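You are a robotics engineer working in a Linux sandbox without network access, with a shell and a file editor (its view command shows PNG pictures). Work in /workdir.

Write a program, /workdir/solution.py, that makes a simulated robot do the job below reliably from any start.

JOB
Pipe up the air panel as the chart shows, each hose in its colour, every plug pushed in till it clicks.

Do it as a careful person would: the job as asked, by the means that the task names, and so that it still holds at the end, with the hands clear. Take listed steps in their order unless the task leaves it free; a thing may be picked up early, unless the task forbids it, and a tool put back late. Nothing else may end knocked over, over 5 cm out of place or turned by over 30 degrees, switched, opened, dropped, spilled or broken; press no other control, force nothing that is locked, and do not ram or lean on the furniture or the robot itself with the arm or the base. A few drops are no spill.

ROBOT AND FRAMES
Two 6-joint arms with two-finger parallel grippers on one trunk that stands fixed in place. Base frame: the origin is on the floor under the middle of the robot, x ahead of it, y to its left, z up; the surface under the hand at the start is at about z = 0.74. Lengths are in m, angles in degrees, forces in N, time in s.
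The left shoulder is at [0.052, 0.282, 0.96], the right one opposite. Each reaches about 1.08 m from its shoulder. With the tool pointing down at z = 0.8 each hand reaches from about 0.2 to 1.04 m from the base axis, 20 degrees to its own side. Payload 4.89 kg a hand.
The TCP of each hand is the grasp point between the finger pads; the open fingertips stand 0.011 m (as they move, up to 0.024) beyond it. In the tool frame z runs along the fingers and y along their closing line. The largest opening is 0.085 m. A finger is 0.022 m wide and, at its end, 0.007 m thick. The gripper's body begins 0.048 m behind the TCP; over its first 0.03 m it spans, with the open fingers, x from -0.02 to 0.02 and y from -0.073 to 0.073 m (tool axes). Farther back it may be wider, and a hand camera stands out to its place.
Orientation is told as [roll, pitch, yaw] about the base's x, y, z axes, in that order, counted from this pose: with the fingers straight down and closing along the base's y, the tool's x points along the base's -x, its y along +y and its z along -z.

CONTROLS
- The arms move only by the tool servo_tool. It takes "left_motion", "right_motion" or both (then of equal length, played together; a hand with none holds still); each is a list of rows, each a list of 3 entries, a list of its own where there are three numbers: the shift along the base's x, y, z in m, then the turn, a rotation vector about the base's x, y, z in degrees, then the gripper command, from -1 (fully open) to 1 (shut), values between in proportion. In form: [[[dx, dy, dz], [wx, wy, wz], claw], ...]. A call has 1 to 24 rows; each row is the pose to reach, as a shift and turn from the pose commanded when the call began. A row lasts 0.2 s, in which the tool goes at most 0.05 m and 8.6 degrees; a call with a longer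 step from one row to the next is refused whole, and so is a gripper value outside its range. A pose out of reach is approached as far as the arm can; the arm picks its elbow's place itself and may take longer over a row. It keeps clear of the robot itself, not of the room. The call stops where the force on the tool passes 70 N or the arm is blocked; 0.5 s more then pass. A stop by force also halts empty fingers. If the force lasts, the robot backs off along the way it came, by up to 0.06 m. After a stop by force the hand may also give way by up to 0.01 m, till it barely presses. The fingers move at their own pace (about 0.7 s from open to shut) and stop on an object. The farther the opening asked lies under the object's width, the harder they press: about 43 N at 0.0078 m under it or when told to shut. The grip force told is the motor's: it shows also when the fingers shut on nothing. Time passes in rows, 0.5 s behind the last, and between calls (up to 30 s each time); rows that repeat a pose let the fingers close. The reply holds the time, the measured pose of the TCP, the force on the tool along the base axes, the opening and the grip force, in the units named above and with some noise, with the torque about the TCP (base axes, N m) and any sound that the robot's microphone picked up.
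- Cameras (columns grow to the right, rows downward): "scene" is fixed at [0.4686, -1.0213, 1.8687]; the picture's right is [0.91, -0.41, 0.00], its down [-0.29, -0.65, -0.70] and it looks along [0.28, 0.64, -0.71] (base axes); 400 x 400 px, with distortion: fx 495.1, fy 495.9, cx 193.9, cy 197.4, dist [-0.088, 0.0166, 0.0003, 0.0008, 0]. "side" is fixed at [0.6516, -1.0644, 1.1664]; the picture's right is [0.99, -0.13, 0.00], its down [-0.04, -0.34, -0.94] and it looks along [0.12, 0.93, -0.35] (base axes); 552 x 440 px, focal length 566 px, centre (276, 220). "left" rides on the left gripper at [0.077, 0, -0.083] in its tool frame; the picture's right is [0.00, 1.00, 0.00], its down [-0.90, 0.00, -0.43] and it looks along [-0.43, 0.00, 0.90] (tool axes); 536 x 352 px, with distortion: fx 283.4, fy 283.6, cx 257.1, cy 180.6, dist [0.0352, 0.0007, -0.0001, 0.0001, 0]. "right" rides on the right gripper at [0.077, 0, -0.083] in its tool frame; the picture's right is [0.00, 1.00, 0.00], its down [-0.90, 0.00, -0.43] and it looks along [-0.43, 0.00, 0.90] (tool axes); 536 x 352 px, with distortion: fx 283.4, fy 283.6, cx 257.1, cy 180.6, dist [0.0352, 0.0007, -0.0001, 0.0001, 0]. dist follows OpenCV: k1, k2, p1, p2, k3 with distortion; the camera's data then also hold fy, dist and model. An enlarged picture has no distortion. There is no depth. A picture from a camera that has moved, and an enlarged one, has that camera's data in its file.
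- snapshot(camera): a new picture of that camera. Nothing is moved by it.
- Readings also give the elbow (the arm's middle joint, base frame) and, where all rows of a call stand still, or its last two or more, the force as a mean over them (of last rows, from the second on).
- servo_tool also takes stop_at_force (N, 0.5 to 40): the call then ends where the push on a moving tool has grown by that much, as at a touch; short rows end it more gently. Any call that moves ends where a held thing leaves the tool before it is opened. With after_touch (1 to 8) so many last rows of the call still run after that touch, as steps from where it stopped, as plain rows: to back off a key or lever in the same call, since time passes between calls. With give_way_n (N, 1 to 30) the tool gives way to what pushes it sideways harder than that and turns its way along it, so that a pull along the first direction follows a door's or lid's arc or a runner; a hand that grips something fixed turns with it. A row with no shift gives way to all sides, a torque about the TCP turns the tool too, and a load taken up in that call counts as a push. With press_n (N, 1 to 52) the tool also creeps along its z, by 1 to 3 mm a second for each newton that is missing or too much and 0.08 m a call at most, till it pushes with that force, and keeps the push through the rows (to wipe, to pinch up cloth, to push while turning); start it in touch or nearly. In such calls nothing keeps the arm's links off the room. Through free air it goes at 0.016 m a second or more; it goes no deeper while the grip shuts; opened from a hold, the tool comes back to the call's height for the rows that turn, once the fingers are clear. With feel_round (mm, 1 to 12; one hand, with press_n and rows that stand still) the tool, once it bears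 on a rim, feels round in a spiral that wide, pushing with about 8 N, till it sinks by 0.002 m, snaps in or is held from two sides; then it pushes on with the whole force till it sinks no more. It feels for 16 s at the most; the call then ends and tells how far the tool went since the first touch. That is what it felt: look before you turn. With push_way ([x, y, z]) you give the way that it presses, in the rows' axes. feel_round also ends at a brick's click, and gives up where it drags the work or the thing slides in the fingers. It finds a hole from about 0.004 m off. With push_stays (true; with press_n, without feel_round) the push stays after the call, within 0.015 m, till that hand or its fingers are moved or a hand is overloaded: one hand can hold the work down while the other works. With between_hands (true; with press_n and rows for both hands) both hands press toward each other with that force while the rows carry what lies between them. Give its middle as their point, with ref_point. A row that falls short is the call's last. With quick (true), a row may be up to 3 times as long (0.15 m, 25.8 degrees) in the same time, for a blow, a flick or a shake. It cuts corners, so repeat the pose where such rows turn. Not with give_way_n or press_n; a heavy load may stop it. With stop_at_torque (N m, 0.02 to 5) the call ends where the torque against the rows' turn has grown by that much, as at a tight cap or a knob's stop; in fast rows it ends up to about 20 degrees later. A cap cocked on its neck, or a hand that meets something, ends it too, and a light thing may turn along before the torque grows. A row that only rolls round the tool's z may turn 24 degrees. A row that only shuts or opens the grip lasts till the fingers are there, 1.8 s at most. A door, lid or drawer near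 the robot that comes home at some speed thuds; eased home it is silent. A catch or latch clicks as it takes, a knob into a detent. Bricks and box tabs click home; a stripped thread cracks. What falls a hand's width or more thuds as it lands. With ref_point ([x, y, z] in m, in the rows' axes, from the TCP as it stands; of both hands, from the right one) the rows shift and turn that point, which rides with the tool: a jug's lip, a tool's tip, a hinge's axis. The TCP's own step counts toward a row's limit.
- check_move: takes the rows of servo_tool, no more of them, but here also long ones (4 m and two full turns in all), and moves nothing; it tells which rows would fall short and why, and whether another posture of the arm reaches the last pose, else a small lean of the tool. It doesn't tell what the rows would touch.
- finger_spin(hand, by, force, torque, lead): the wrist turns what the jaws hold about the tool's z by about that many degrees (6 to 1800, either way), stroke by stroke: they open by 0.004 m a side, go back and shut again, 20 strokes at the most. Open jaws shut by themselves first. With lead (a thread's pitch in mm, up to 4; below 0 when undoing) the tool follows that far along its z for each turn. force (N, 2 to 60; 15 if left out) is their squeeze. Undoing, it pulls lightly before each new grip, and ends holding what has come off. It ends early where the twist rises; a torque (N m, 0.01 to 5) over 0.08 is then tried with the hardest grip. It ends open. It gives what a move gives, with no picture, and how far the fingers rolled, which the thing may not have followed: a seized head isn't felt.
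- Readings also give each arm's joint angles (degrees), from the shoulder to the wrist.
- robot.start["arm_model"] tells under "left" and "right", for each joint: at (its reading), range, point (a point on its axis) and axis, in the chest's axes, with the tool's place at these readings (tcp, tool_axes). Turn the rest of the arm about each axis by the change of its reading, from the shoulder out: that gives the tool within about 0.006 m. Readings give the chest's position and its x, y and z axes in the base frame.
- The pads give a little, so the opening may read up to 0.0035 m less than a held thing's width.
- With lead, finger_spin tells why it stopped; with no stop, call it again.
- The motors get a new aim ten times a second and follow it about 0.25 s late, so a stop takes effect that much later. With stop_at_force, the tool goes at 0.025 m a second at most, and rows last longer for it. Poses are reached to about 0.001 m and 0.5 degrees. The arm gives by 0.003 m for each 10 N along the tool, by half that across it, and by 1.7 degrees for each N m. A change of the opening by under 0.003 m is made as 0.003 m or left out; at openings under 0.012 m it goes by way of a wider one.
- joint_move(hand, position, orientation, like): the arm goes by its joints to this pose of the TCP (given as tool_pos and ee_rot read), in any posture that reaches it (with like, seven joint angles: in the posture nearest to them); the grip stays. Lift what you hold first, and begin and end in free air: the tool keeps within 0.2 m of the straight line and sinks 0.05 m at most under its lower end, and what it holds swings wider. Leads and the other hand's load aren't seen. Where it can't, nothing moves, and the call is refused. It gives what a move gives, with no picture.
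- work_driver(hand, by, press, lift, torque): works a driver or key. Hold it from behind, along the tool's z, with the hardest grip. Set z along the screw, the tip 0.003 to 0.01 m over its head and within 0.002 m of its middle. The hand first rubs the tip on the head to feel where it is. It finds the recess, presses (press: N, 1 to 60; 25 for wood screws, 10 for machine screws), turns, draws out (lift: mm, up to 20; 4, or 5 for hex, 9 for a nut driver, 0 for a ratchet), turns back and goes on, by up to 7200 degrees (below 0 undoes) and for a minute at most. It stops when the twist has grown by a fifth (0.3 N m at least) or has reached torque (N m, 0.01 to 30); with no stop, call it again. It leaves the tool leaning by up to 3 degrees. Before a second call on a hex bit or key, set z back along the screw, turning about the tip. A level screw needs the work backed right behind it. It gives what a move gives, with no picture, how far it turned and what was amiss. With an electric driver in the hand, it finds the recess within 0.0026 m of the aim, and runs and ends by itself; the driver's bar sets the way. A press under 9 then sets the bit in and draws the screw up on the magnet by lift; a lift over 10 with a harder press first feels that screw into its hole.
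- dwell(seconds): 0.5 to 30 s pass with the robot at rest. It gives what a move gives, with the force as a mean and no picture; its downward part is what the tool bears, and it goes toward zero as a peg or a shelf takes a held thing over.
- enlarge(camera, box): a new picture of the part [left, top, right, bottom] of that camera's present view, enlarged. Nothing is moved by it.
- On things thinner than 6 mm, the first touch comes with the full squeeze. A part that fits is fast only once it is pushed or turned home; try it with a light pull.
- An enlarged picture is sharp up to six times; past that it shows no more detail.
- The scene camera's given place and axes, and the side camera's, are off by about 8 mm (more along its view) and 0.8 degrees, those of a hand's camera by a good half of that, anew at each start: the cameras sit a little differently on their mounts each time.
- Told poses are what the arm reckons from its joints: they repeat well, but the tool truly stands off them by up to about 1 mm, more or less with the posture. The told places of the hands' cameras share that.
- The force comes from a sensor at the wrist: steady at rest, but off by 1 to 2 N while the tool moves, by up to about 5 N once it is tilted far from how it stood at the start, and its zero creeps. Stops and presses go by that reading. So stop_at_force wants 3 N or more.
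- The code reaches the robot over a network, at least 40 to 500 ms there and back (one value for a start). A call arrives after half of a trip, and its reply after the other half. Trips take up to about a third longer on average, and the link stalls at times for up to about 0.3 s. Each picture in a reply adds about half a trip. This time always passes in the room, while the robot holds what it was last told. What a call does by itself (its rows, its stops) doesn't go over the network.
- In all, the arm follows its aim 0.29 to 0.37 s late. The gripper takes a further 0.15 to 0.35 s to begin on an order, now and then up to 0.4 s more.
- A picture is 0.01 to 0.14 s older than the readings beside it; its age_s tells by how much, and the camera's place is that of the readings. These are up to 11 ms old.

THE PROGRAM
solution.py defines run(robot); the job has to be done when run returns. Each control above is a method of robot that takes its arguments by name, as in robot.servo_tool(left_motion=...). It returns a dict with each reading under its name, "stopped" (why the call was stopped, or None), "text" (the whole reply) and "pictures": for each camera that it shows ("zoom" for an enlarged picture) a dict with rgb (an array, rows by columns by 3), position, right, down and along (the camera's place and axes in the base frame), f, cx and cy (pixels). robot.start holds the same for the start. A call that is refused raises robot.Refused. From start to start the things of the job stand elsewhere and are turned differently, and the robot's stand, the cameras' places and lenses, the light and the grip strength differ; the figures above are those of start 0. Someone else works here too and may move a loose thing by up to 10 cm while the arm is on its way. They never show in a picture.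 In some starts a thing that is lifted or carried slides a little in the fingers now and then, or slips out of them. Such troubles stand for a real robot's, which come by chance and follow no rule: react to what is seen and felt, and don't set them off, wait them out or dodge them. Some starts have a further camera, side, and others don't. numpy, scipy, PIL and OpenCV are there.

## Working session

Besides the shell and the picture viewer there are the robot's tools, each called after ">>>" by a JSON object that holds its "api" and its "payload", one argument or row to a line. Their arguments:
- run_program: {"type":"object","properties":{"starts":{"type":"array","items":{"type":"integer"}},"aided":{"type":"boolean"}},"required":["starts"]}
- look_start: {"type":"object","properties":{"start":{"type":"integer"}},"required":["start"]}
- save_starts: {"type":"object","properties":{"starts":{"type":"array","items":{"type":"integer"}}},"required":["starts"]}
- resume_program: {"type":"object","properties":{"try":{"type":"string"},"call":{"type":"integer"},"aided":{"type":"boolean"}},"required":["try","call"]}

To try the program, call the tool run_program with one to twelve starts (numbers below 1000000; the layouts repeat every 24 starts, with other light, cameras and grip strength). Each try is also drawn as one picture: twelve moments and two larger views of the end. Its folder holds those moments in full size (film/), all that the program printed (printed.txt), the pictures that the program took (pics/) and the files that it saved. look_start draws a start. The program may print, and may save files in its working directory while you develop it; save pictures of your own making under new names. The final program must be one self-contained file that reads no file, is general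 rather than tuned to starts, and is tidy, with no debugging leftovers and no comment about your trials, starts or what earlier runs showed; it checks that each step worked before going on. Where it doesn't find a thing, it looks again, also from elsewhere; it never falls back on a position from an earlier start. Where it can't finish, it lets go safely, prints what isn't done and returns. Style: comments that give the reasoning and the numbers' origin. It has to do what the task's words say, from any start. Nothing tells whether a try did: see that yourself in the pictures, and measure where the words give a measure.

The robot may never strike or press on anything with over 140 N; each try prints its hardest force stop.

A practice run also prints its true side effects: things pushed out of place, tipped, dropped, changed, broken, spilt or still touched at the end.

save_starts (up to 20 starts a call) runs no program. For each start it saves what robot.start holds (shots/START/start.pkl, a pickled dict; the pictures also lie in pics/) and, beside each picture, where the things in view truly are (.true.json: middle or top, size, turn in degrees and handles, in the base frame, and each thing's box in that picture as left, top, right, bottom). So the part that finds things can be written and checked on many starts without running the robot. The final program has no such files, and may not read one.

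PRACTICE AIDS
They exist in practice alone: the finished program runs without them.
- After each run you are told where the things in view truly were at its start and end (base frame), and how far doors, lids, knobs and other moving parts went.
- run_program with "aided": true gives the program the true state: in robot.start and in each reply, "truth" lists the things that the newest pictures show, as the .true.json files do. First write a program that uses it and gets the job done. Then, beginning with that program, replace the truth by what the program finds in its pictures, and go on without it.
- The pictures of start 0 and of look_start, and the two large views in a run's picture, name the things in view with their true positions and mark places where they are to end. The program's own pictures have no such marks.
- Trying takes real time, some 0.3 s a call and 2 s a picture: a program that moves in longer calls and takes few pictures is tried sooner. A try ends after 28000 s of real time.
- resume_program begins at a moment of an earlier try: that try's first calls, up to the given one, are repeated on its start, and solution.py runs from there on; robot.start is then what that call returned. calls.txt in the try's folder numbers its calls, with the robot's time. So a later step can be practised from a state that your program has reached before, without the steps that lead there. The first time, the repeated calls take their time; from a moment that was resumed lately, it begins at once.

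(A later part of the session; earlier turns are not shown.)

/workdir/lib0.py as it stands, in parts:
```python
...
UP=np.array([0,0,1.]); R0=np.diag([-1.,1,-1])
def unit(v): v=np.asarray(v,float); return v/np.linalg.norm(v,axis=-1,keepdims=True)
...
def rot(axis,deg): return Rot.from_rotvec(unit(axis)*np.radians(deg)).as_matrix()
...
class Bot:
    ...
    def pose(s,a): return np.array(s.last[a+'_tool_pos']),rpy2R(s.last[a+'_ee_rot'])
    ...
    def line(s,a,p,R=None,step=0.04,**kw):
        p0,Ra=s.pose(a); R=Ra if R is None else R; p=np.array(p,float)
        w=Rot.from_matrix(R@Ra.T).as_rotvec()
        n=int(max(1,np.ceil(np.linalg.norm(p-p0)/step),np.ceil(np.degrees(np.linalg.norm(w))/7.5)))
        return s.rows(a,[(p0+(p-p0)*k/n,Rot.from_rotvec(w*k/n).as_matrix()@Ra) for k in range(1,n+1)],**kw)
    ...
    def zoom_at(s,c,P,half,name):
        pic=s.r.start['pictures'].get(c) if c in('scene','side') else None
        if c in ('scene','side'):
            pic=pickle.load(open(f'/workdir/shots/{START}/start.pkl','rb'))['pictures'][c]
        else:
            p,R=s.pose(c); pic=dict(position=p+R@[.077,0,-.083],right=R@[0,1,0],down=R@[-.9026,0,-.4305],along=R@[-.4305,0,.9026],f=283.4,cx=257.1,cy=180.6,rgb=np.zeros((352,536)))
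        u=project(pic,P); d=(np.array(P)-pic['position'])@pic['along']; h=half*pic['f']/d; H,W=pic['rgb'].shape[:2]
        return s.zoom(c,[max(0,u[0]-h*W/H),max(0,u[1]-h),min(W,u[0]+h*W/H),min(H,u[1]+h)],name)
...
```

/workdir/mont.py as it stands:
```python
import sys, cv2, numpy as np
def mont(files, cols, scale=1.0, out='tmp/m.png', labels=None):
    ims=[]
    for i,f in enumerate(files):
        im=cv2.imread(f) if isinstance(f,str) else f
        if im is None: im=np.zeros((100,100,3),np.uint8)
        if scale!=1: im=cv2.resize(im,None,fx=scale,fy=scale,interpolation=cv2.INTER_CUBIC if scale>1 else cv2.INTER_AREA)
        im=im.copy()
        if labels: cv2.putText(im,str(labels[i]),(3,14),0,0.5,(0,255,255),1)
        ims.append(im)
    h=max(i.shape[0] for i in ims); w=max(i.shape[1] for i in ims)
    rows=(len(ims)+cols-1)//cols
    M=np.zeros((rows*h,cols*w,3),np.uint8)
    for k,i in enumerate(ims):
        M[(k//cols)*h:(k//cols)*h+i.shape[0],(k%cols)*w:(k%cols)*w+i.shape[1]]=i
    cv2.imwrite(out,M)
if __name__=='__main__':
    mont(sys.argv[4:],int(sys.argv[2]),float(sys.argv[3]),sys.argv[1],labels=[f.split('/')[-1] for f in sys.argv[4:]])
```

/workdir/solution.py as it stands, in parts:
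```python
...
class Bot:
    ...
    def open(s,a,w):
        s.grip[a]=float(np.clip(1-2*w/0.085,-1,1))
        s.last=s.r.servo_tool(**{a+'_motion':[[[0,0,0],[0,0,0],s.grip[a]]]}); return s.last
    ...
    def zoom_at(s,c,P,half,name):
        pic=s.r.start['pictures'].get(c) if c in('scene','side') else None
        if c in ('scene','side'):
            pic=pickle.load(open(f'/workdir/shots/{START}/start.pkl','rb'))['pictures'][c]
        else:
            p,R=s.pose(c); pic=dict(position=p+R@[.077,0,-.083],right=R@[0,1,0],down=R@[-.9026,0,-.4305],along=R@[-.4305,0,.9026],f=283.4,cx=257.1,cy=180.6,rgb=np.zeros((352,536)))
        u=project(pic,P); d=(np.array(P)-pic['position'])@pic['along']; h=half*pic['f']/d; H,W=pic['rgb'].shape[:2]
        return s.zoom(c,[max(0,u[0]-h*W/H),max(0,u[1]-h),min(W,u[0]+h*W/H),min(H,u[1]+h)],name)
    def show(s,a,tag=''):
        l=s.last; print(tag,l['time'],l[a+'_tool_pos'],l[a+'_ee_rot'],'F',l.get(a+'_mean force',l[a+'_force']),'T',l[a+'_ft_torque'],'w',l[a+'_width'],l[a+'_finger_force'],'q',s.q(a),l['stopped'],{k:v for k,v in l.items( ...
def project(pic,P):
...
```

View /workdir/tmp/a.png

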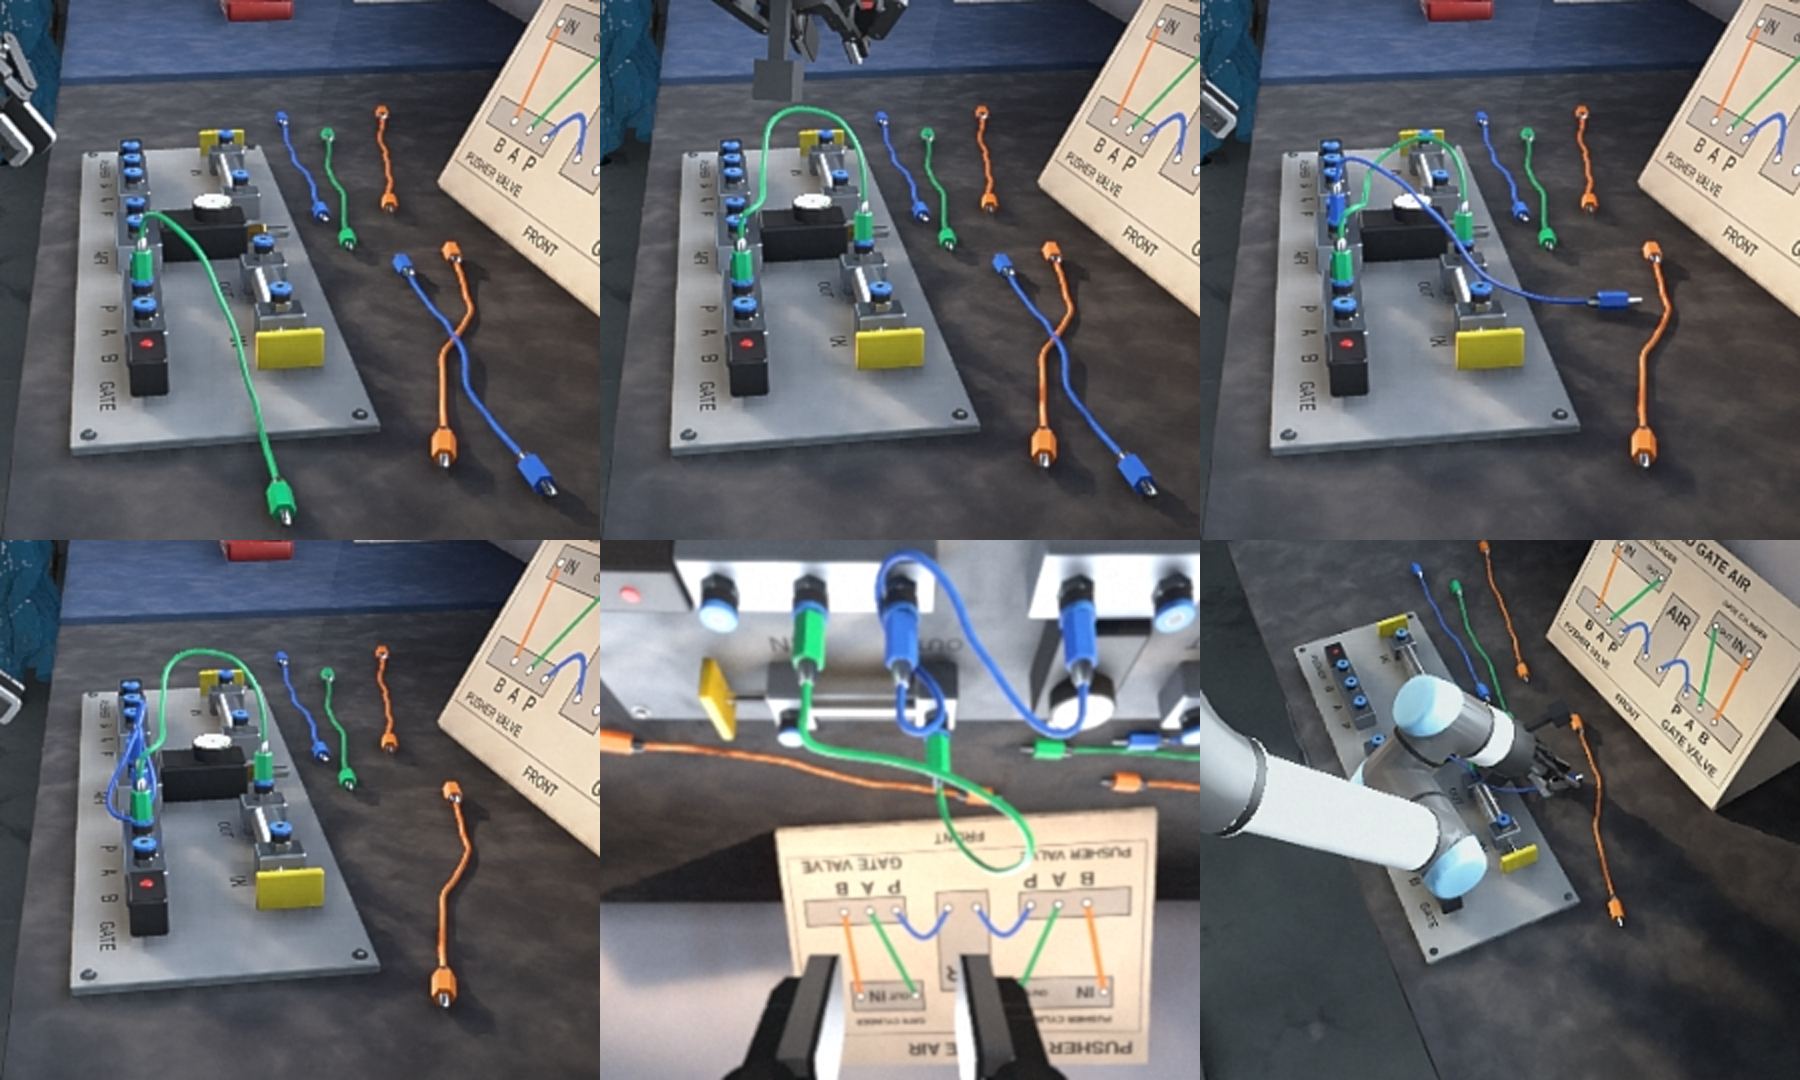

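```bash
cd /workdir; cat > e.py <<'EOF'
def run(robot):
    b=Bot(robot); a='right'; g=np.array([-0.00626,0,0.01973])
    p0,R=b.pose(a); port=np.array([.7697,-.1848,.794]); p0=p0+[0,-.0014,-.008]
    tip=p0+R@g-UP*.028
    def show(t):
        p,_=b.pose(a); l=b.last; print(t,np.round((p-p0)*1000,1),l['right_force'],l.get('heard'),(l['stopped'] or '')[:300])
    d=unit([1,1,0]); s=unit([-1,1,0])
    for nm,o in [('d2',d*.002),('d3',d*.003),('d4',d*.004),('-d3',-d*.003),('s3',s*.003),('s5',s*.005)]:
        b.line(a,p0+o,R); b.line(a,p0+o-UP*.02,R,stop_at_force=8); show(nm); b.line(a,p0+o,R)
        if b.last.get('heard'): return
    b.zoom_at(a,port+UP*.02,.03,'b3'); print([t for t in b.truth if 'green plug' in t['name']][2:3])
    for ang in (6,12):
        Q=rot(s,ang); p=tip+Q@(p0-tip); b.line(a,p,Q@R); b.line(a,p-UP*.02,stop_at_force=8); print(np.round((b.pose(a)[0]-p)*1000,1)); show(ang); b.line(a,p,Q@R)
    b.zoom_at(a,port+UP*.02,.03,'b4'); print([t for t in b.truth if 'green plug' in t['name']][2:3])
    Q=rot(s,-10); p=tip+Q@(p0-tip)+d*.0045; b.line(a,p,Q@R); b.line(a,p-UP*.02,stop_at_force=4); print(np.round((b.pose(a)[0]-p)*1000,1)); show('touch')
    b.last=robot.servo_tool(right_motion=[[[0,0,0],[0,0,0],1]]*2,press_n=28,push_way=[0,0,-1],feel_round=7); print(np.round((b.pose(a)[0]-p)*1000,1)); b.show(a,'feel')
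    b.zoom_at(a,port+UP*.02,.03,'b5'); print([t for t in b.truth if 'green plug' in t['name']][2:3])
EOF
cat lib0.py e.py > solution.py
```

```text
(no output)
```

>>> {"api": "resume_program", "payload": {
  "try": "006_start0",
  "call": 13,
  "aided": true
}}

```text
start 0: the program ran to its end; ended at 65 s after 30 calls; force stops 0; side effects: none; picture: runs/009_start0/film.png
truly, at the start (base frame, m): blue air hose middle [0.857, 0.149, 0.743]; blue plug middle [0.852, -0.018, 0.746], turned -173.0 degrees; blue plug middle [0.862, 0.317, 0.746], turned -173.0 degrees; green air hose middle [0.886, 0.074, 0.743]; green plug middle [0.864, -0.092, 0.746], turned 180.0 degrees; green plug middle [0.908, 0.241, 0.746], turned 179.0 degrees; orange air hose middle [0.961, 0.16, 0.743]; orange plug middle [0.925, -0.005, 0.746], turned 178.0 degrees; orange plug middle [0.996, 0.324, 0.746], turned 177.0 degrees; blue air hose middle [0.904, -0.317, 0.744]; blue plug middle [0.902, -0.149, 0.746], turned -155.0 degrees; blue plug middle [0.907, -0.485, 0.746], turned 176.0 degrees; green air hose middle [0.95, -0.377, 0.743]; green plug middle [0.954, -0.209, 0.746], turned 179.0 degrees; green plug middle [0.947, -0.545, 0.746], turned 179.0 degrees; orange air hose middle [0.905, -0.29, 0.743]
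truly, at the end (base frame, m): blue air hose middle [0.857, 0.149, 0.743]; blue plug middle [0.852, -0.018, 0.746], turned -173.0 degrees; blue plug middle [0.862, 0.317, 0.746], turned -173.0 degrees; green air hose middle [0.886, 0.074, 0.743]; green plug middle [0.865, -0.093, 0.746], turned -172.0 degrees; green plug middle [0.907, 0.241, 0.746], turned 179.0 degrees; orange air hose middle [0.961, 0.16, 0.743]; orange plug middle [0.925, -0.005, 0.746], turned 178.0 degrees; orange plug middle [0.996, 0.324, 0.746], turned 177.0 degrees; blue air hose middle [0.904, -0.317, 0.744]; blue plug middle [0.902, -0.149, 0.746], turned -178.0 degrees; blue plug middle [0.907, -0.485, 0.746], turned 176.0 degrees; green air hose middle [0.91, -0.221, 0.75]; green plug middle [0.84, -0.084, 0.748], turned 6.0 degrees; green plug middle [0.931, -0.387, 0.746], turned -179.0 degrees; orange air hose middle [0.905, -0.29, 0.743]
stopped in row 1 (right hand): the force on the tool changed by as much as was asked; the commanded pose now lies on the row's line, as far along as the tool got
STOP stopped in row 1 (right hand): the force on the tool changed by as much as was asked; the commanded pose now lies on the row's line, as far along as the tool got
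s5 [-2.7  3.4 -4.2] [1.4, 0.7, 3.6] None stopped in row 1 (right hand): the force on the tool changed by as much as was asked; the commanded pose now lies on the row's line, as far along as the tool got
[{'name': 'green plug', 'centre': [0.766, -0.181, 0.816], 'size': [0.013, 0.015, 0.036], 'yaw': 44.0, 'tilt': 2, 'foot_top_z': [0.798, 0.834]}]
STOP stopped in row 1 (right hand): the force on the tool changed by as much as was asked; the commanded pose now lies on the row's line, as far along as the tool got
[ 0.1 -0.7 -9.6]
6 [ 3.   2.2 -7.9] [0.1, -0.5, -2.9] None stopped in row 1 (right hand): the force on the tool changed by as much as was asked; the commanded pose now lies on the row's line, as far along as the tool got
STOP stopped in row 1 (right hand): the force on the tool changed by as much as was asked; the commanded pose now lies on the row's line, as far along as the tool got
[ 0.3  0.1 -6.7]
12 [ 6.2  6.  -3.8] [0.0, 0.1, 1.4] None stopped in row 1 (right hand): the force on the tool changed by as much as was asked; the commanded pose now lies on the row's line, as far along as the tool got
[{'name': 'green plug', 'centre': [0.773, -0.183, 0.817], 'size': [0.013, 0.015, 0.036], 'yaw': 43.0, 'tilt': 13, 'foot_top_z': [0.798, 0.836]}]
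STOP stopped in row 1 (right hand): the force on the tool changed by as much as was asked; the commanded pose now lies on the row's line, as far along as the tool got
[-0.  -0.5 -4.5]
touch [-1.4 -1.9 -8.2] [1.3, 0.4, 2.1] None stopped in row 1 (right hand): the force on the tool changed by as much as was asked; the commanded pose now lies on the row's line, as far along as the tool got
[ -3.9  -4.3 -14.5]
feel 64.1 [0.751, -0.2045, 0.8188] [1.2, -54.6, 44.5] F [-0.46, -0.1, 11.66] T [-0.09, 0.16, -0.04] w 0.0 31.6 q [ -6.3  46.6 109.7 197.1  49.8 -35.9] stopped in row 2 (right hand): it sank and bears again, or is held from two sides; the commanded pose is now the measured one {'the right tool went since the first touch': [-0.0038, -0.0037, -0.0098]}
[{'name': 'green plug', 'centre': [0.84, -0.084, 0.748], 'size': [0.013, 0.015, 0.036], 'yaw': 6.0, 'tilt': 75, 'foot_top_z': [0.736, 0.76]}]
```

```bash
cd /workdir/runs/009*; grep -v STOP printed.txt | cut -c1-130 | head -12
```

```text
d2 [ 1.9  2.1 -4.3] [0.3, 0.9, 2.3] None stopped in row 1 (right hand): the force on the tool changed by as much as was asked; the
d3 [ 2.2  3.  -4. ] [0.9, 0.1, 2.1] None stopped in row 1 (right hand): the force on the tool changed by as much as was asked; the
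d4 [ 2.2  3.2 -4. ] [0.8, 0.7, 2.2] None stopped in row 1 (right hand): the force on the tool changed by as much as was asked; the
-d3 [-2.5 -2.2 -4.3] [1.0, 0.3, 2.1] None stopped in row 1 (right hand): the force on the tool changed by as much as was asked; th
s3 [-1.7  1.9 -4.3] [1.3, 0.5, 2.5] None stopped in row 1 (right hand): the force on the tool changed by as much as was asked; the
s5 [-2.7  3.4 -4.2] [1.4, 0.7, 3.6] None stopped in row 1 (right hand): the force on the tool changed by as much as was asked; the
[{'name': 'green plug', 'centre': [0.766, -0.181, 0.816], 'size': [0.013, 0.015, 0.036], 'yaw': 44.0, 'tilt': 2, 'foot_top_z': [0.
[ 0.1 -0.7 -9.6]
6 [ 3.   2.2 -7.9] [0.1, -0.5, -2.9] None stopped in row 1 (right hand): the force on the tool changed by as much as was asked; th
[ 0.3  0.1 -6.7]
12 [ 6.2  6.  -3.8] [0.0, 0.1, 1.4] None stopped in row 1 (right hand): the force on the tool changed by as much as was asked; the
[{'name': 'green plug', 'centre': [0.773, -0.183, 0.817], 'size': [0.013, 0.015, 0.036], 'yaw': 43.0, 'tilt': 13, 'foot_top_z': [0
```

```bash
cd /workdir; python3 -c "
from mont import *
mont([f'shots/{i}/pics/000_right.png' for i in range(1,17)],4,.9,'tmp/a.png',list(range(1,17)))"
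```

```text
(no output)
```

View /workdir/tmp/a.png

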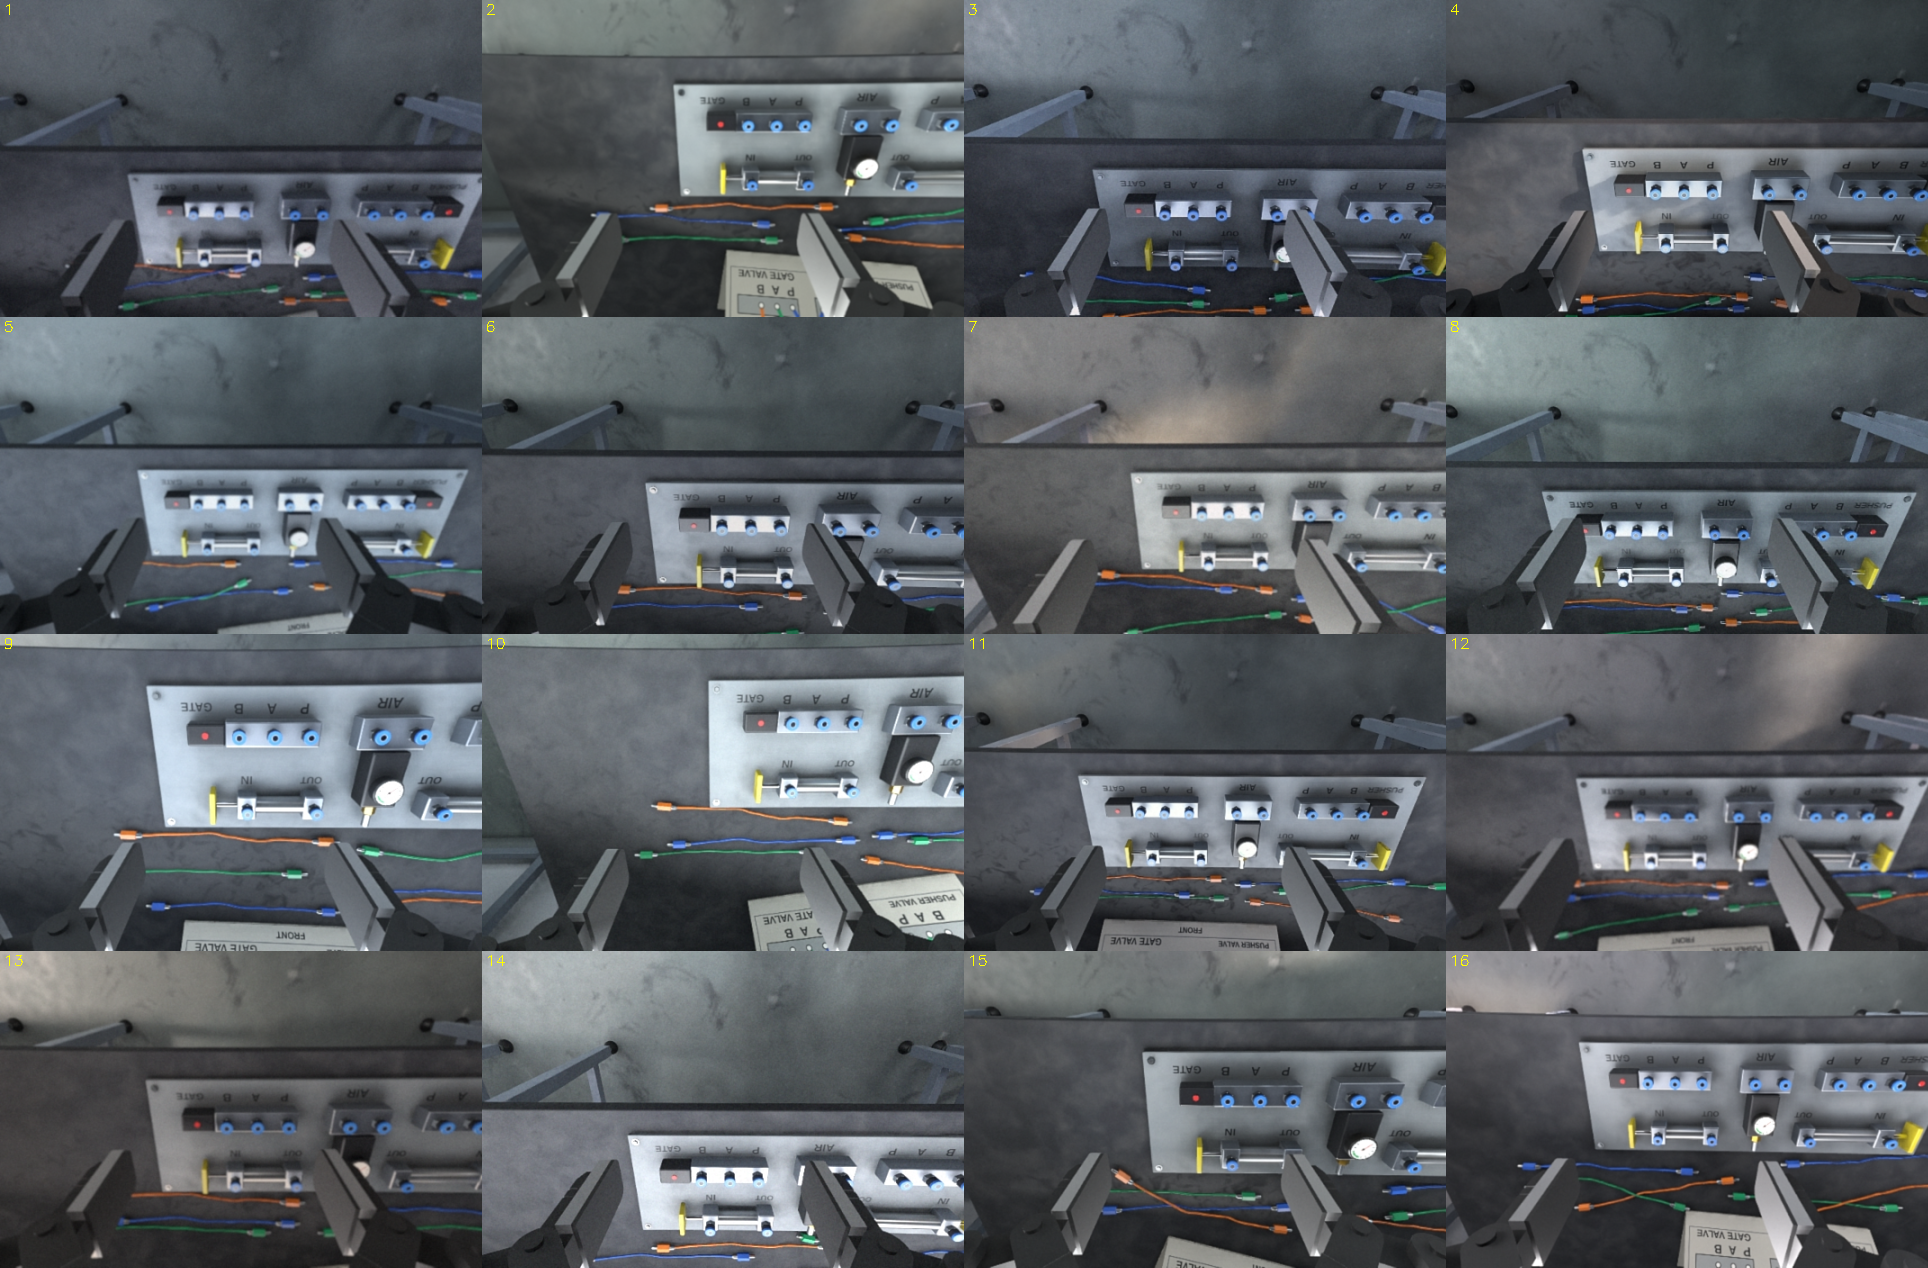

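```bash
mkdir -p /workdir/src; cd /workdir/src; cat > p1.py <<'EOF'
"""Pipe up the air panel as its chart shows.

Each arm serves the half of the panel on its own side. A plug is taken from the bench with the
hand slanted along it, so that a quarter turn stands it stem down with the hose clear of the
palm. While the first plug of a hose goes to its port, the other end is trailed out beside the
panel, where it can be taken in the same way. Everything is found with the hand cameras, which
are first calibrated on the panel's own ports.

Lengths are in m, angles in degrees, forces in N, all in the base frame unless said otherwise.
"""
import itertools

import cv2
import numpy as np
from scipy.optimize import least_squares
from scipy.spatial.transform import Rotation
import pickle  #DBG

# ---------------------------------------------------------------------------------------------
# The parts, as measured from enlarged pictures
# ---------------------------------------------------------------------------------------------

BENCH_Z = 0.74      # given with the job; only a first guess, the ports give the true height
PORT_H = 0.054      # top of a port's blue ring over the bench
RING_R = 0.0085
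PLATE_H = 0.006

# Panel frame: origin on the bench midway between the two AIR ports, u away from the robot,
# v to its left. Side +1 is the pusher half (left), -1 the gate half (right).
PORTS = {(side, name): (u, side * v) for side in (1, -1) for name, u, v in (
    ("AIR", 0, 0.023), ("P", 0, 0.107), ("A", 0, 0.150), ("B", 0, 0.193),
    ("OUT", 0.105, 0.085), ("IN", 0.105, 0.220 if side > 0 else 0.180))}
PLATE = (-0.055, 0.155, -0.31, 0.31)
# What stands on the plate, as boxes: u from, u to, v from, v to, height over the bench.
FIXTURES = [
    PLATE + (PLATE_H,),
    (-0.020, 0.020, -0.042, 0.042, 0.036),      # AIR block
    (0.020, 0.100, -0.022, 0.022, 0.046),       # regulator
    (0.052, 0.088, -0.018, 0.018, 0.058),       # its gauge
    (0.100, 0.141, -0.008, 0.008, 0.032),       # its inlet
    (-0.015, 0.015, 0.090, 0.258, 0.042),       # valves with their coils and buttons
    (-0.015, 0.015, -0.258, -0.090, 0.042),
    (0.090, 0.120, 0.072, 0.262, 0.036),        # cylinders with their rods
    (0.090, 0.120, -0.222, -0.072, 0.036),
    (0.079, 0.131, 0.260, 0.272, 0.040),        # yellow plates on the rods
    (0.079, 0.131, -0.232, -0.220, 0.040),
]

# A plug is a hexagonal body with a steel stem in front and a ferrule for the hose behind.
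# Its "centre" is the body's, its "axis" points to the stem's tip.
BODY_HALF = 0.012
BODY_R = 0.0075     # to a corner
BODY_FLAT = 0.0065  # to a flat
TIP = 0.024         # centre to the stem's tip
TAIL = 0.022        # centre to where the hose leaves the ferrule
HOSE_LEN = 0.285
HOSE_R = 0.002

# Hue ranges of the three plastics. The ports' rings are a paler blue within the same range.
HUES = {"blue": (198, 248), "green": (118, 172), "orange": (8, 38)}

UP = np.array([0.0, 0.0, 1.0])


class Setback(Exception):
    """A step did not work out; the state has to be looked at again before going on."""


# ---------------------------------------------------------------------------------------------
# Geometry
# ---------------------------------------------------------------------------------------------

def unit(v):
    v = np.asarray(v, float)
    return v / np.maximum(np.linalg.norm(v, axis=-1, keepdims=True), 1e-12)


def dist(a, b):
    return np.linalg.norm(np.asarray(a) - np.asarray(b), axis=-1)


def turn(axis, angle):
    return Rotation.from_rotvec(unit(axis) * np.radians(angle)).as_matrix()


def turn_between(start, end):
    """Rotation vector, in degrees, that takes orientation start to end."""
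    return Rotation.from_matrix(end @ start.T).as_rotvec(degrees=True)


def angle_between(a, b):
    return np.degrees(np.arccos(np.clip(unit(a) @ unit(b), -1, 1)))


def level(azimuth):
    """The level unit vector at this angle from the base's x."""
    return np.array([np.cos(np.radians(azimuth)), np.sin(np.radians(azimuth)), 0.0])


def azimuth_of(v):
    return np.degrees(np.arctan2(v[1], v[0]))


def frame(z, x):
    """Orientation with this z axis and its x axis as near to x as can be."""
    z = unit(z)
    x = unit(x - z * (x @ z))
    return np.stack([x, np.cross(z, x), z], 1)


def slanted(azimuth, tilt):
    """Tool leaning by tilt from straight down toward azimuth, its closing line level.

    With a positive tilt the camera hangs under the hand, with a negative one it rides on top.
    """
    c, s = np.cos(np.radians(tilt)), np.sin(np.radians(tilt))
    return frame(level(azimuth) * s - UP * c, -level(azimuth) * c - UP * s)


def blend(start, end, t):
    """The pose at fraction t of the straight way between two poses (position, orientation)."""
    part = Rotation.from_rotvec(turn_between(start[1], end[1]) * t, degrees=True).as_matrix()
    return start[0] + (end[0] - start[0]) * t, part @ start[1]


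class Linkage:
    """Kinematics of one arm, sized from the robot's own arm model.

    The left arm mirrors the right one, so both are worked out as a right arm. The wrist is kept
    in the posture that it starts in, which is the one that reaches farthest.
    """

    def __init__(self, start, name):
        model = start["arm_model"][name]
        used = [0, 1, 3, 4, 5, 6]   # the model's third joint is a dummy
        self.mirror = np.diag([1.0, -1.0 if name == "left" else 1.0, 1.0])
        point = np.array(model["point"])[used] @ self.mirror
        across = np.array(model["axis"][1]) @ self.mirror
        across *= np.sign(across[1])

        def span(a, b):
            return np.linalg.norm((b - a) - across * ((b - a) @ across))

        self.base = point[0] + np.array(start["chest position"]) @ self.mirror
        self.upper, self.fore = span(point[0], point[2]), span(point[2], point[3])
        self.offset = (point[4] - point[0]) @ across
        self.knuckle = span(point[4], point[5])
        self.hand = dist(point[5], np.array(model["tcp"]) @ self.mirror) + self.knuckle
        self.low, self.high = np.array(model["range"])[used].T
        self.foot = self.base @ self.mirror

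    def forward(self, joints):
        """For rows of joint angles: TCPs, orientations, and points along forearm and wrist."""
        q = np.radians(np.atleast_2d(joints)).T[:, :, None]
        out = np.cos(q[0]) * [1, 0, 0] + np.sin(q[0]) * [0, 1, 0]
        side = np.cross(UP, out)
        elbow = self.base + self.upper * (np.sin(q[1]) * out + np.cos(q[1]) * UP)
        wrist = elbow + self.fore * (np.sin(q[1] + q[2]) * out + np.cos(q[1] + q[2]) * UP)
        dip = q[1] + q[2] - q[3]
        link = np.cos(dip) * out - np.sin(dip) * UP
        z = side * np.cos(q[4]) - (np.sin(dip) * out + np.cos(dip) * UP) * np.sin(q[4])
        x = -link * np.cos(q[5]) - np.cross(z, link) * np.sin(q[5])
        bend = wrist + self.offset * side
        tcp = bend + self.knuckle * link + self.hand * z
        limb = [elbow + (wrist - elbow) * t for t in (0.4, 0.6, 0.8)]
        limb += [wrist - 0.02 * side, (wrist + bend) / 2, bend - 0.02 * link, bend + 0.04 * link]
        axes = np.stack([x, np.cross(z, x), z], 2)
        return tcp @ self.mirror, self.mirror @ axes @ self.mirror, np.stack(limb, 1) @ self.mirror

    def inverse(self, pose, spare=0.0):
        """Joint angles for a pose, or None. spare keeps that many degrees more off the limits."""
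        p, axes = self.mirror @ pose[0], self.mirror @ pose[1] @ self.mirror
        x, z = axes[:, 0], axes[:, 2]
        w = p - self.hand * z - self.base
        radius = np.hypot(w[0], w[1])
        if radius < 2 * self.offset:
            return None
        swing = np.arctan2(w[1], w[0]) - np.arcsin(self.offset / radius)
        out = np.array([np.cos(swing), np.sin(swing), 0.0])
        side = np.array([-out[1], out[0], 0.0])
        if abs(z @ side) > 0.95:    # near where two wrist axes line up and the joints race
            return None
        dip = np.arctan2(-z @ out, -z[2])
        link = np.cos(dip) * out - np.sin(dip) * UP
        w = w - self.knuckle * link
        ahead, high = w @ out, w[2]
        cos = (ahead**2 + high**2 - self.upper**2 - self.fore**2) / (2 * self.upper * self.fore)
        if abs(cos) > 1:
            return None
        elbow = np.arccos(cos)
        lift = np.arctan2(ahead, high) - np.arctan2(self.fore * np.sin(elbow),
                                                    self.upper + self.fore * cos)
        q = np.degrees([swing, lift, elbow, lift + elbow - dip, np.arccos(z @ side),
                        np.arctan2(-x @ np.cross(z, link), -x @ link)])
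        # A nearly straight elbow leaves no reach for corrections, so it gets the widest berth.
        margin = np.array([2, 2, 6, 2, 2, 2]) + spare * np.array([1, 1, 2, 1, 1, 1])
        return q if np.all(q > self.low + margin) and np.all(q < self.high - 2 - spare) else None


class View:
    """A picture with its camera. fix is the mount's error: shift and turn in camera axes."""

    def __init__(self, picture, fix=None):
        self.picture = picture
        self.rgb = np.asarray(picture["rgb"])
        self.position = np.array(picture["position"], float)
        self.axes = np.stack([picture[k] for k in ("right", "down", "along")], 1).astype(float)
        if fix is not None:
            self.position = self.position + self.axes @ fix[:3]
            self.axes = self.axes @ Rotation.from_rotvec(fix[3:]).as_matrix()
        self.focal = np.array([picture["f"], picture.get("fy", picture["f"])], float)
        # The camera's data count from the picture's corner, array indices from a pixel's middle.
        self.centre = np.array([picture["cx"], picture["cy"]], float) - 0.5
        self.lens = np.array(picture.get("dist", np.zeros(5)), float)
        self.size = np.array(self.rgb.shape[1::-1])
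        self.tints = {}

    def distort(self, xy):
        k1, k2, p1, p2, k3 = self.lens
        x, y = xy[..., 0], xy[..., 1]
        r = np.minimum(x * x + y * y, 2.0)  # the lens model only holds within the picture
        gain = 1 + r * (k1 + r * (k2 + r * k3))
        return np.stack([x * gain + 2 * p1 * x * y + p2 * (r + 2 * x * x),
                         y * gain + p1 * (r + 2 * y * y) + 2 * p2 * x * y], -1)

    def project(self, points):
        local = (np.asarray(points) - self.position) @ self.axes
        xy = local[..., :2] / np.maximum(local[..., 2:], 1e-3)
        return self.centre + self.focal * self.distort(xy)

    def ray(self, pixels):
        seen = (np.asarray(pixels, float) - self.centre) / self.focal
        xy = seen
        for _ in range(8):
            xy = xy + seen - self.distort(xy)
        return unit(xy @ self.axes[:, :2].T + self.axes[:, 2])

    def at_height(self, pixels, z):
        """Where the pixels' rays meet the level z; far away for rays that do not point down."""
        ray = self.ray(pixels)
        return self.position + ray * ((z - self.position[2]) / np.minimum(ray[..., 2:], -0.02))

    def scale(self, points):
        """Pixels per metre at these points."""
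        return self.focal[0] / np.maximum((np.asarray(points) - self.position) @ self.axes[:, 2], 1e-3)

    def shows(self, points, border=2):
        pixels = self.project(points)
        return np.all((pixels > border) & (pixels < self.size - 1 - border), axis=-1)

    def tint(self, colour):
        """Per pixel, how strongly it has this colour: 0 for grey or another hue, about 0.7 for
        the plastic, in sun or shade alike."""
        if colour not in self.tints:
            rgb = cv2.GaussianBlur(self.rgb.astype(np.float32), (0, 0), 0.7)
            hue = cv2.cvtColor(rgb, cv2.COLOR_RGB2HSV)[..., 0]
            top = rgb.max(2)
            low, high = HUES[colour]
            gate = np.clip(np.minimum(hue - low, high - hue) / 6 + 0.5, 0, 1)
            self.tints[colour] = gate * (top - rgb.min(2)) / (top + 18)  # 18 mutes dark grain
        return self.tints[colour]

    def mask(self, colour):
        # Grey things under a colour cast stay below 0.25, plastic in glare above 0.4.
        return (self.tint(colour) > 0.34).astype(np.uint8)
EOF
cat > p3.py <<'EOF'


# ---------------------------------------------------------------------------------------------
# One arm: its moves, its fingers and its camera
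# ---------------------------------------------------------------------------------------------

class Arm:
    ROW_SHIFT, ROW_TURN = 0.048, 8.2    # just under what one row may do
    FULL_OPENING = 0.085

    def __init__(self, robot, name):
        self.robot, self.name = robot, name
        self.side = 1 if name == "left" else -1
        self.linkage = Linkage(robot.start, name)
        self.reading = robot.start
        self.aim = self.pose()
        self.opening = self.FULL_OPENING
        self.fix = np.zeros(6)
        self.lens = robot.start["pictures"][name]
        told, (p, axes) = View(self.lens), self.pose()
        self.mount = axes.T @ (told.position - p), axes.T @ told.axes

    def pose(self):
        rolled = Rotation.from_euler("xyz", self.reading[self.name + "_ee_rot"], degrees=True)
        return np.array(self.reading[self.name + "_tool_pos"]), rolled.as_matrix() @ slanted(0, 0)

    def joints(self):
        return np.delete(self.reading[self.name + "_joint angles"], 2)

    def width(self):
        return self.reading[self.name + "_width"]

    def force(self):
        return np.array(self.reading.get(self.name + "_mean force", self.reading[self.name + "_force"]))

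    def heard(self):
        return str(self.reading.get("heard", ""))

    def servo(self, poses, **options):
        """One call of servo_tool through these poses; tells why it stopped, or None."""
        claw = float(np.clip(1 - 2 * self.opening / self.FULL_OPENING, -1, 1))
        rows = [[(p - self.aim[0]).tolist(), turn_between(self.aim[1], axes).tolist(), claw]
                for p, axes in poses]
        self.reading = self.robot.servo_tool(**{self.name + "_motion": rows}, **options)
        stopped = self.reading["stopped"]
        # Rows count from the pose last commanded, which a stop sets back to where the tool is.
        self.aim = self.pose() if stopped else poses[-1]
        log(self, len(rows), options)  #DBG
        return stopped

    def follow(self, way, pace=1.0, **options):
        """Go through the poses of a way, cut into rows; tells why it stopped, or None."""
        def length(a, b):
            return max(dist(a[0], b[0]) / self.ROW_SHIFT,
                       np.linalg.norm(turn_between(a[1], b[1])) / self.ROW_TURN) / pace

        way = [self.aim] + list(way)
        marks = np.cumsum([0] + [length(a, b) + 1e-6 for a, b in zip(way, way[1:])])
        poses = []
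        for at in np.linspace(0, marks[-1], int(marks[-1]) + 2)[1:]:
            k = min(np.searchsorted(marks, at), len(way) - 1)
            poses.append(blend(way[k - 1], way[k], (at - marks[k - 1]) / (marks[k] - marks[k - 1])))
        for part in np.array_split(np.arange(len(poses)), (len(poses) + 23) // 24):
            stopped = self.servo([poses[k] for k in part], **options)
            if stopped:
                return stopped
        return None

    def go(self, way, pace=1.0):
        """Like follow, for a way that should be free: any stop is a setback."""
        stopped = self.follow(way, pace)
        if stopped:
            raise Setback(f"the {self.name} arm was stopped: {stopped}")
        if dist(self.pose()[0], self.aim[0]) > 0.0025:
            self.aim = self.pose()

    def grip(self, opening):
        self.opening = opening
        self.servo([self.aim])

    def camera(self, pose=None):
        """A view without a new picture: where the camera is, or would be at this pose."""
        p, axes = pose or self.pose()
        right, down, along = (axes @ self.mount[1]).T
        told = dict(self.lens, position=p + axes @ self.mount[0], right=right, down=down, along=along)
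        return View(told, self.fix)

    def facing(self, axes, target, distance):
        """The pose with these axes that has the target in the part of the picture that is free
        of fingers, 14 degrees above its middle."""
        sight = self.mount[1] @ [0, -np.sin(np.radians(14)), np.cos(np.radians(14))]
        return target - axes @ (self.mount[0] + sight * distance), axes

    def look(self, points, border=0.0):
        """An enlarged picture that holds these points with a border round them."""
        camera = self.camera()
        points = np.atleast_2d(points)
        pixels, pad = camera.project(points), border * camera.scale(points)[:, None]
        low, high = (pixels - pad).min(0), (pixels + pad).max(0)
        low, high = np.clip(low, 0, camera.size), np.clip(high, 0, camera.size)
        # The box gets the picture's shape; past six times an enlargement shows no more.
        half = camera.size * np.clip(np.max((high - low) / camera.size), 1 / 6, 1) / 2
        middle = np.clip((low + high) / 2, half, camera.size - half)
        box = np.concatenate([middle - half, middle + half]).round().astype(int).tolist()
        view = View(self.robot.enlarge(camera=self.name, box=box)["pictures"]["zoom"], self.fix)
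        keep(self, view)  #DBG
        return view

    def snapshot(self):
        view = View(self.robot.snapshot(camera=self.name)["pictures"][self.name], self.fix)
        keep(self, view)  #DBG
        return view
EOF
cat > dbg.py <<'EOF'


_N = [0]
TAG = ['']
def log(arm, n, options):
    r = arm.reading
    print(f"   [{r['time']:.1f}] {arm.name[0]} n={n} {options or ''} p={r[arm.name+'_tool_pos']} q={np.round(arm.joints()).astype(int).tolist()} F={arm.force().round(1).tolist()} w={arm.width()} {r.get('heard','')} {(r['stopped'] or '')[:90]}")
def keep(arm, view):
    _N[0] += 1
    view.n = _N[0]
    pickle.dump(dict(picture=view.picture, fix=arm.fix, pose=arm.pose(), arm=arm.name, tag=TAG[0], width=arm.width(), mount=arm.mount, time=arm.reading['time']), open(f"k{_N[0]:03d}.pkl", "wb"))
    print(f"   pic k{_N[0]:03d} {TAG[0]}")
EOF
cat > e.py <<'EOF'


def run(robot):
    arms=[Arm(robot,'right'),Arm(robot,'left')]
    def jm(a,pose):
        q0=a.joints(); q1=a.linkage.inverse(pose); assert q1 is not None,pose
        P,R,_=a.linkage.forward(q0+(q1-q0)*np.linspace(0,1,30)[1:-1,None]); a.go(list(zip(P,R))+[pose])
    arms[1].go([(np.array([.45,.55,1.1]),slanted(0,0))])
    for a in arms:
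        s=a.side
        jm(a,a.facing(slanted(0,0),np.array([.74,-.1+s*.08,.78]),.42)); TAG[0]='over'; a.snapshot()
        if s<0:
            T=np.array([1.12,-.1,.85]); jm(a,a.facing(slanted(0,35),T,.5)); TAG[0]='chart'; a.look(T+[[0,-.33,0],[0,.33,0]]); a.snapshot()
        T=np.array([.72,-.1+s*.11,.79]); TAG[0]='cal'
        for az,t,d in [(0,30,.27),(-s*80,25,.3),(-s*90,-35,.32),(s*90,-30,.32)][:4 if s<0 else 3]:
            jm(a,a.facing(slanted(az,t),T,d)); a.look(T,.12)
        T=np.array([.92,-.1+s*.24,.74]); jm(a,a.facing(slanted(0,12),T,.42)); TAG[0]='hose'; a.snapshot(); a.look(T+[0,.15,0],.13); a.look(T-[0,.15,0],.13)
        if s<0: jm(a,(np.array([.45,s*.55,1.1]),slanted(0,0)))
EOF
cat p1.py p3.py dbg.py e.py > ../solution.py; cd ..; cat > t3.py <<'EOF'
from solution import *
class Fake:
    Refused=Exception
    def __init__(s,n): s.start=pickle.load(open(f'shots/{n}/start.pkl','rb'))
for n in range(0,24,3):
    r=Fake(n)
    for nm in ('right','left'):
        a=Arm(r,nm); L=a.linkage
        if n<4: print(L.base,L.upper,L.fore,L.offset,L.knuckle,L.hand,a.joints(),L.inverse(a.pose()).round(1),(L.forward(a.joints())[0]-a.pose()[0]).round(4))
        print(n,nm,a.mount[0].round(4),a.mount[1][:,2].round(3),a.lens['cx'],a.lens['cy'],a.lens['dist'][0])
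        if n==0:
            s=a.side
            print([L.inverse(a.facing(slanted(az,t),np.array([.72,-.1+s*.11,.79]),d)) for az,t,d in [(0,30,.27),(-s*80,25,.3),(-s*90,-35,.32),(s*90,-30,.32)]],L.inverse(a.facing(slanted(0,12),np.array([.92,-.1+s*.24,.74]),.42)),L.inverse(a.facing(slanted(0,35),np.array([1.12,-.1,.85]),.5)),L.inverse(a.facing(slanted(0,0),np.array([.74,-.1+s*.08,.78]),.42)))
EOF
python3 t3.py
```

```text
[ 0.0601 -0.4199  0.9598] 0.424952554883154 0.3919604698880257 0.13403575999999998 0.14149222028086633 0.2834922554921296 [1.000e-01 1.470e+01 9.080e+01 1.054e+02 9.000e+01 2.000e-01] [1.000e-01 7.900e+00 9.270e+01 1.007e+02 9.000e+01 1.000e-01] [[ 0.0413 -0.0003 -0.0423]]
0 right [ 0.0773  0.0006 -0.0825] [-0.43   0.001  0.903] 257.1 180.6 0.0352
[array([  9.28646694,   6.50429014, 122.57436499, 158.75242902,
        94.62796147,   8.05989865]), array([-10.56114296,  13.6735994 ,  95.08237777, 108.49431791,
        65.00128133, -90.61914845]), array([ 28.79416117,  45.26552728,  46.18691092,  72.81498679,
       120.17594322, -56.13979072]), array([-16.81870651,  18.16790981,  88.34328802,  97.02733823,
        61.40517602,  70.75917144])] [ -4.3786657   26.42504039  68.22941921 106.6204456   89.0904719
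  -4.28334141] [ 15.55145217  27.78059396  63.9225303  125.70566341  98.84592637
  12.84188649] [ 8.71177436 23.72209642 59.87095178 83.59304819 90.          8.71177436]
[ 0.0601 -0.4201  0.9598] 0.4249942111453276 0.39204298149637123 0.13405332999999997 0.14139515436467565 0.2834953302970087 [  3.3  18.8  86.9 105.6  90.    3.2] [  3.3  12.   89.4 101.3  90.    3.3] [[ 0.0413 -0.0028 -0.0417]]
0 left [ 0.0764  0.0007 -0.0834] [-0.431  0.     0.902] 257.1 180.6 0.0352
[array([ 29.84836258,  19.4457628 , 104.74040522, 150.78614741,
       104.4096565 ,  26.42501727]), array([  7.64972334,  19.39507405,  90.87255465, 118.3149455 ,
        66.25137441, -70.6555452 ]), None, array([  0.73913788,  20.83831816,  88.43426374, 109.69930363,
        60.00275249,  90.85346713])] [ 11.26543276  33.69099613  57.13096307 102.59726777  92.32779336
  11.02535296] [ 29.64787853  47.62159217  30.32894142 109.27262163 106.48295357
  24.99723815] [23.67775004 40.1939149  33.94179529 74.13571019 90.         23.67775004]
[ 0.06   -0.42    0.9601] 0.42504146014962974 0.3920640366554968 0.13396509999999998 0.14144176390574412 0.2834417639057441 [  4.6   4.7 103.5 108.2  90.    4.6] [  4.6  -2.3 104.5 102.1  90.    4.6] [[ 0.0412  0.0032 -0.0411]]
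3 right [ 0.0772 -0.0007 -0.0825] [-0.43  -0.     0.903] 257.1 180.6 0.0352
[ 0.06   -0.42    0.9601] 0.42501922662451214 0.39200983334386197 0.13397203 0.14139263352706982 0.2834928094594029 [  4.2  -5.2 101.6  96.5  90.1   4.2] [  4.2 -11.1 100.6  89.4  90.1   4.2] [[ 0.0415 -0.0027 -0.041 ]]
3 left [ 0.0775 -0.0003 -0.0832] [-0.43  -0.     0.903] 257.1 180.6 0.0352
6 right [ 0.0761  0.0002 -0.0825] [-0.429  0.002  0.903] 257.1 180.6 0.0352
6 left [ 0.0735 -0.0004 -0.0788] [-0.43   0.     0.903] 257.1 180.6 0.0352
9 right [ 0.0765  0.0006 -0.0822] [-0.431  0.001  0.903] 257.1 180.6 0.0352
9 left [ 0.0759  0.0002 -0.0832] [-0.431 -0.     0.902] 257.1 180.6 0.0352
12 right [ 0.0774  0.0006 -0.0824] [-0.431  0.001  0.902] 257.1 180.6 0.0352
12 left [ 0.0761  0.0006 -0.0832] [-0.43   0.001  0.903] 257.1 180.6 0.0352
15 right [ 0.0774  0.0005 -0.0822] [-0.432 -0.001  0.902] 257.1 180.6 0.0352
15 left [ 0.0772  0.0016 -0.0831] [-0.432 -0.     0.902] 257.1 180.6 0.0352
18 right [ 0.0763  0.0006 -0.0823] [-0.43  -0.     0.903] 257.1 180.6 0.0352
18 left [ 0.0759 -0.0004 -0.083 ] [-0.432  0.     0.902] 257.1 180.6 0.0352
21 right [ 0.0767  0.0006 -0.0828] [-0.43   0.     0.903] 257.1 180.6 0.0352
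21 left [ 0.0762  0.0003 -0.0831] [-0.43  -0.002  0.903] 257.1 180.6 0.0352
```

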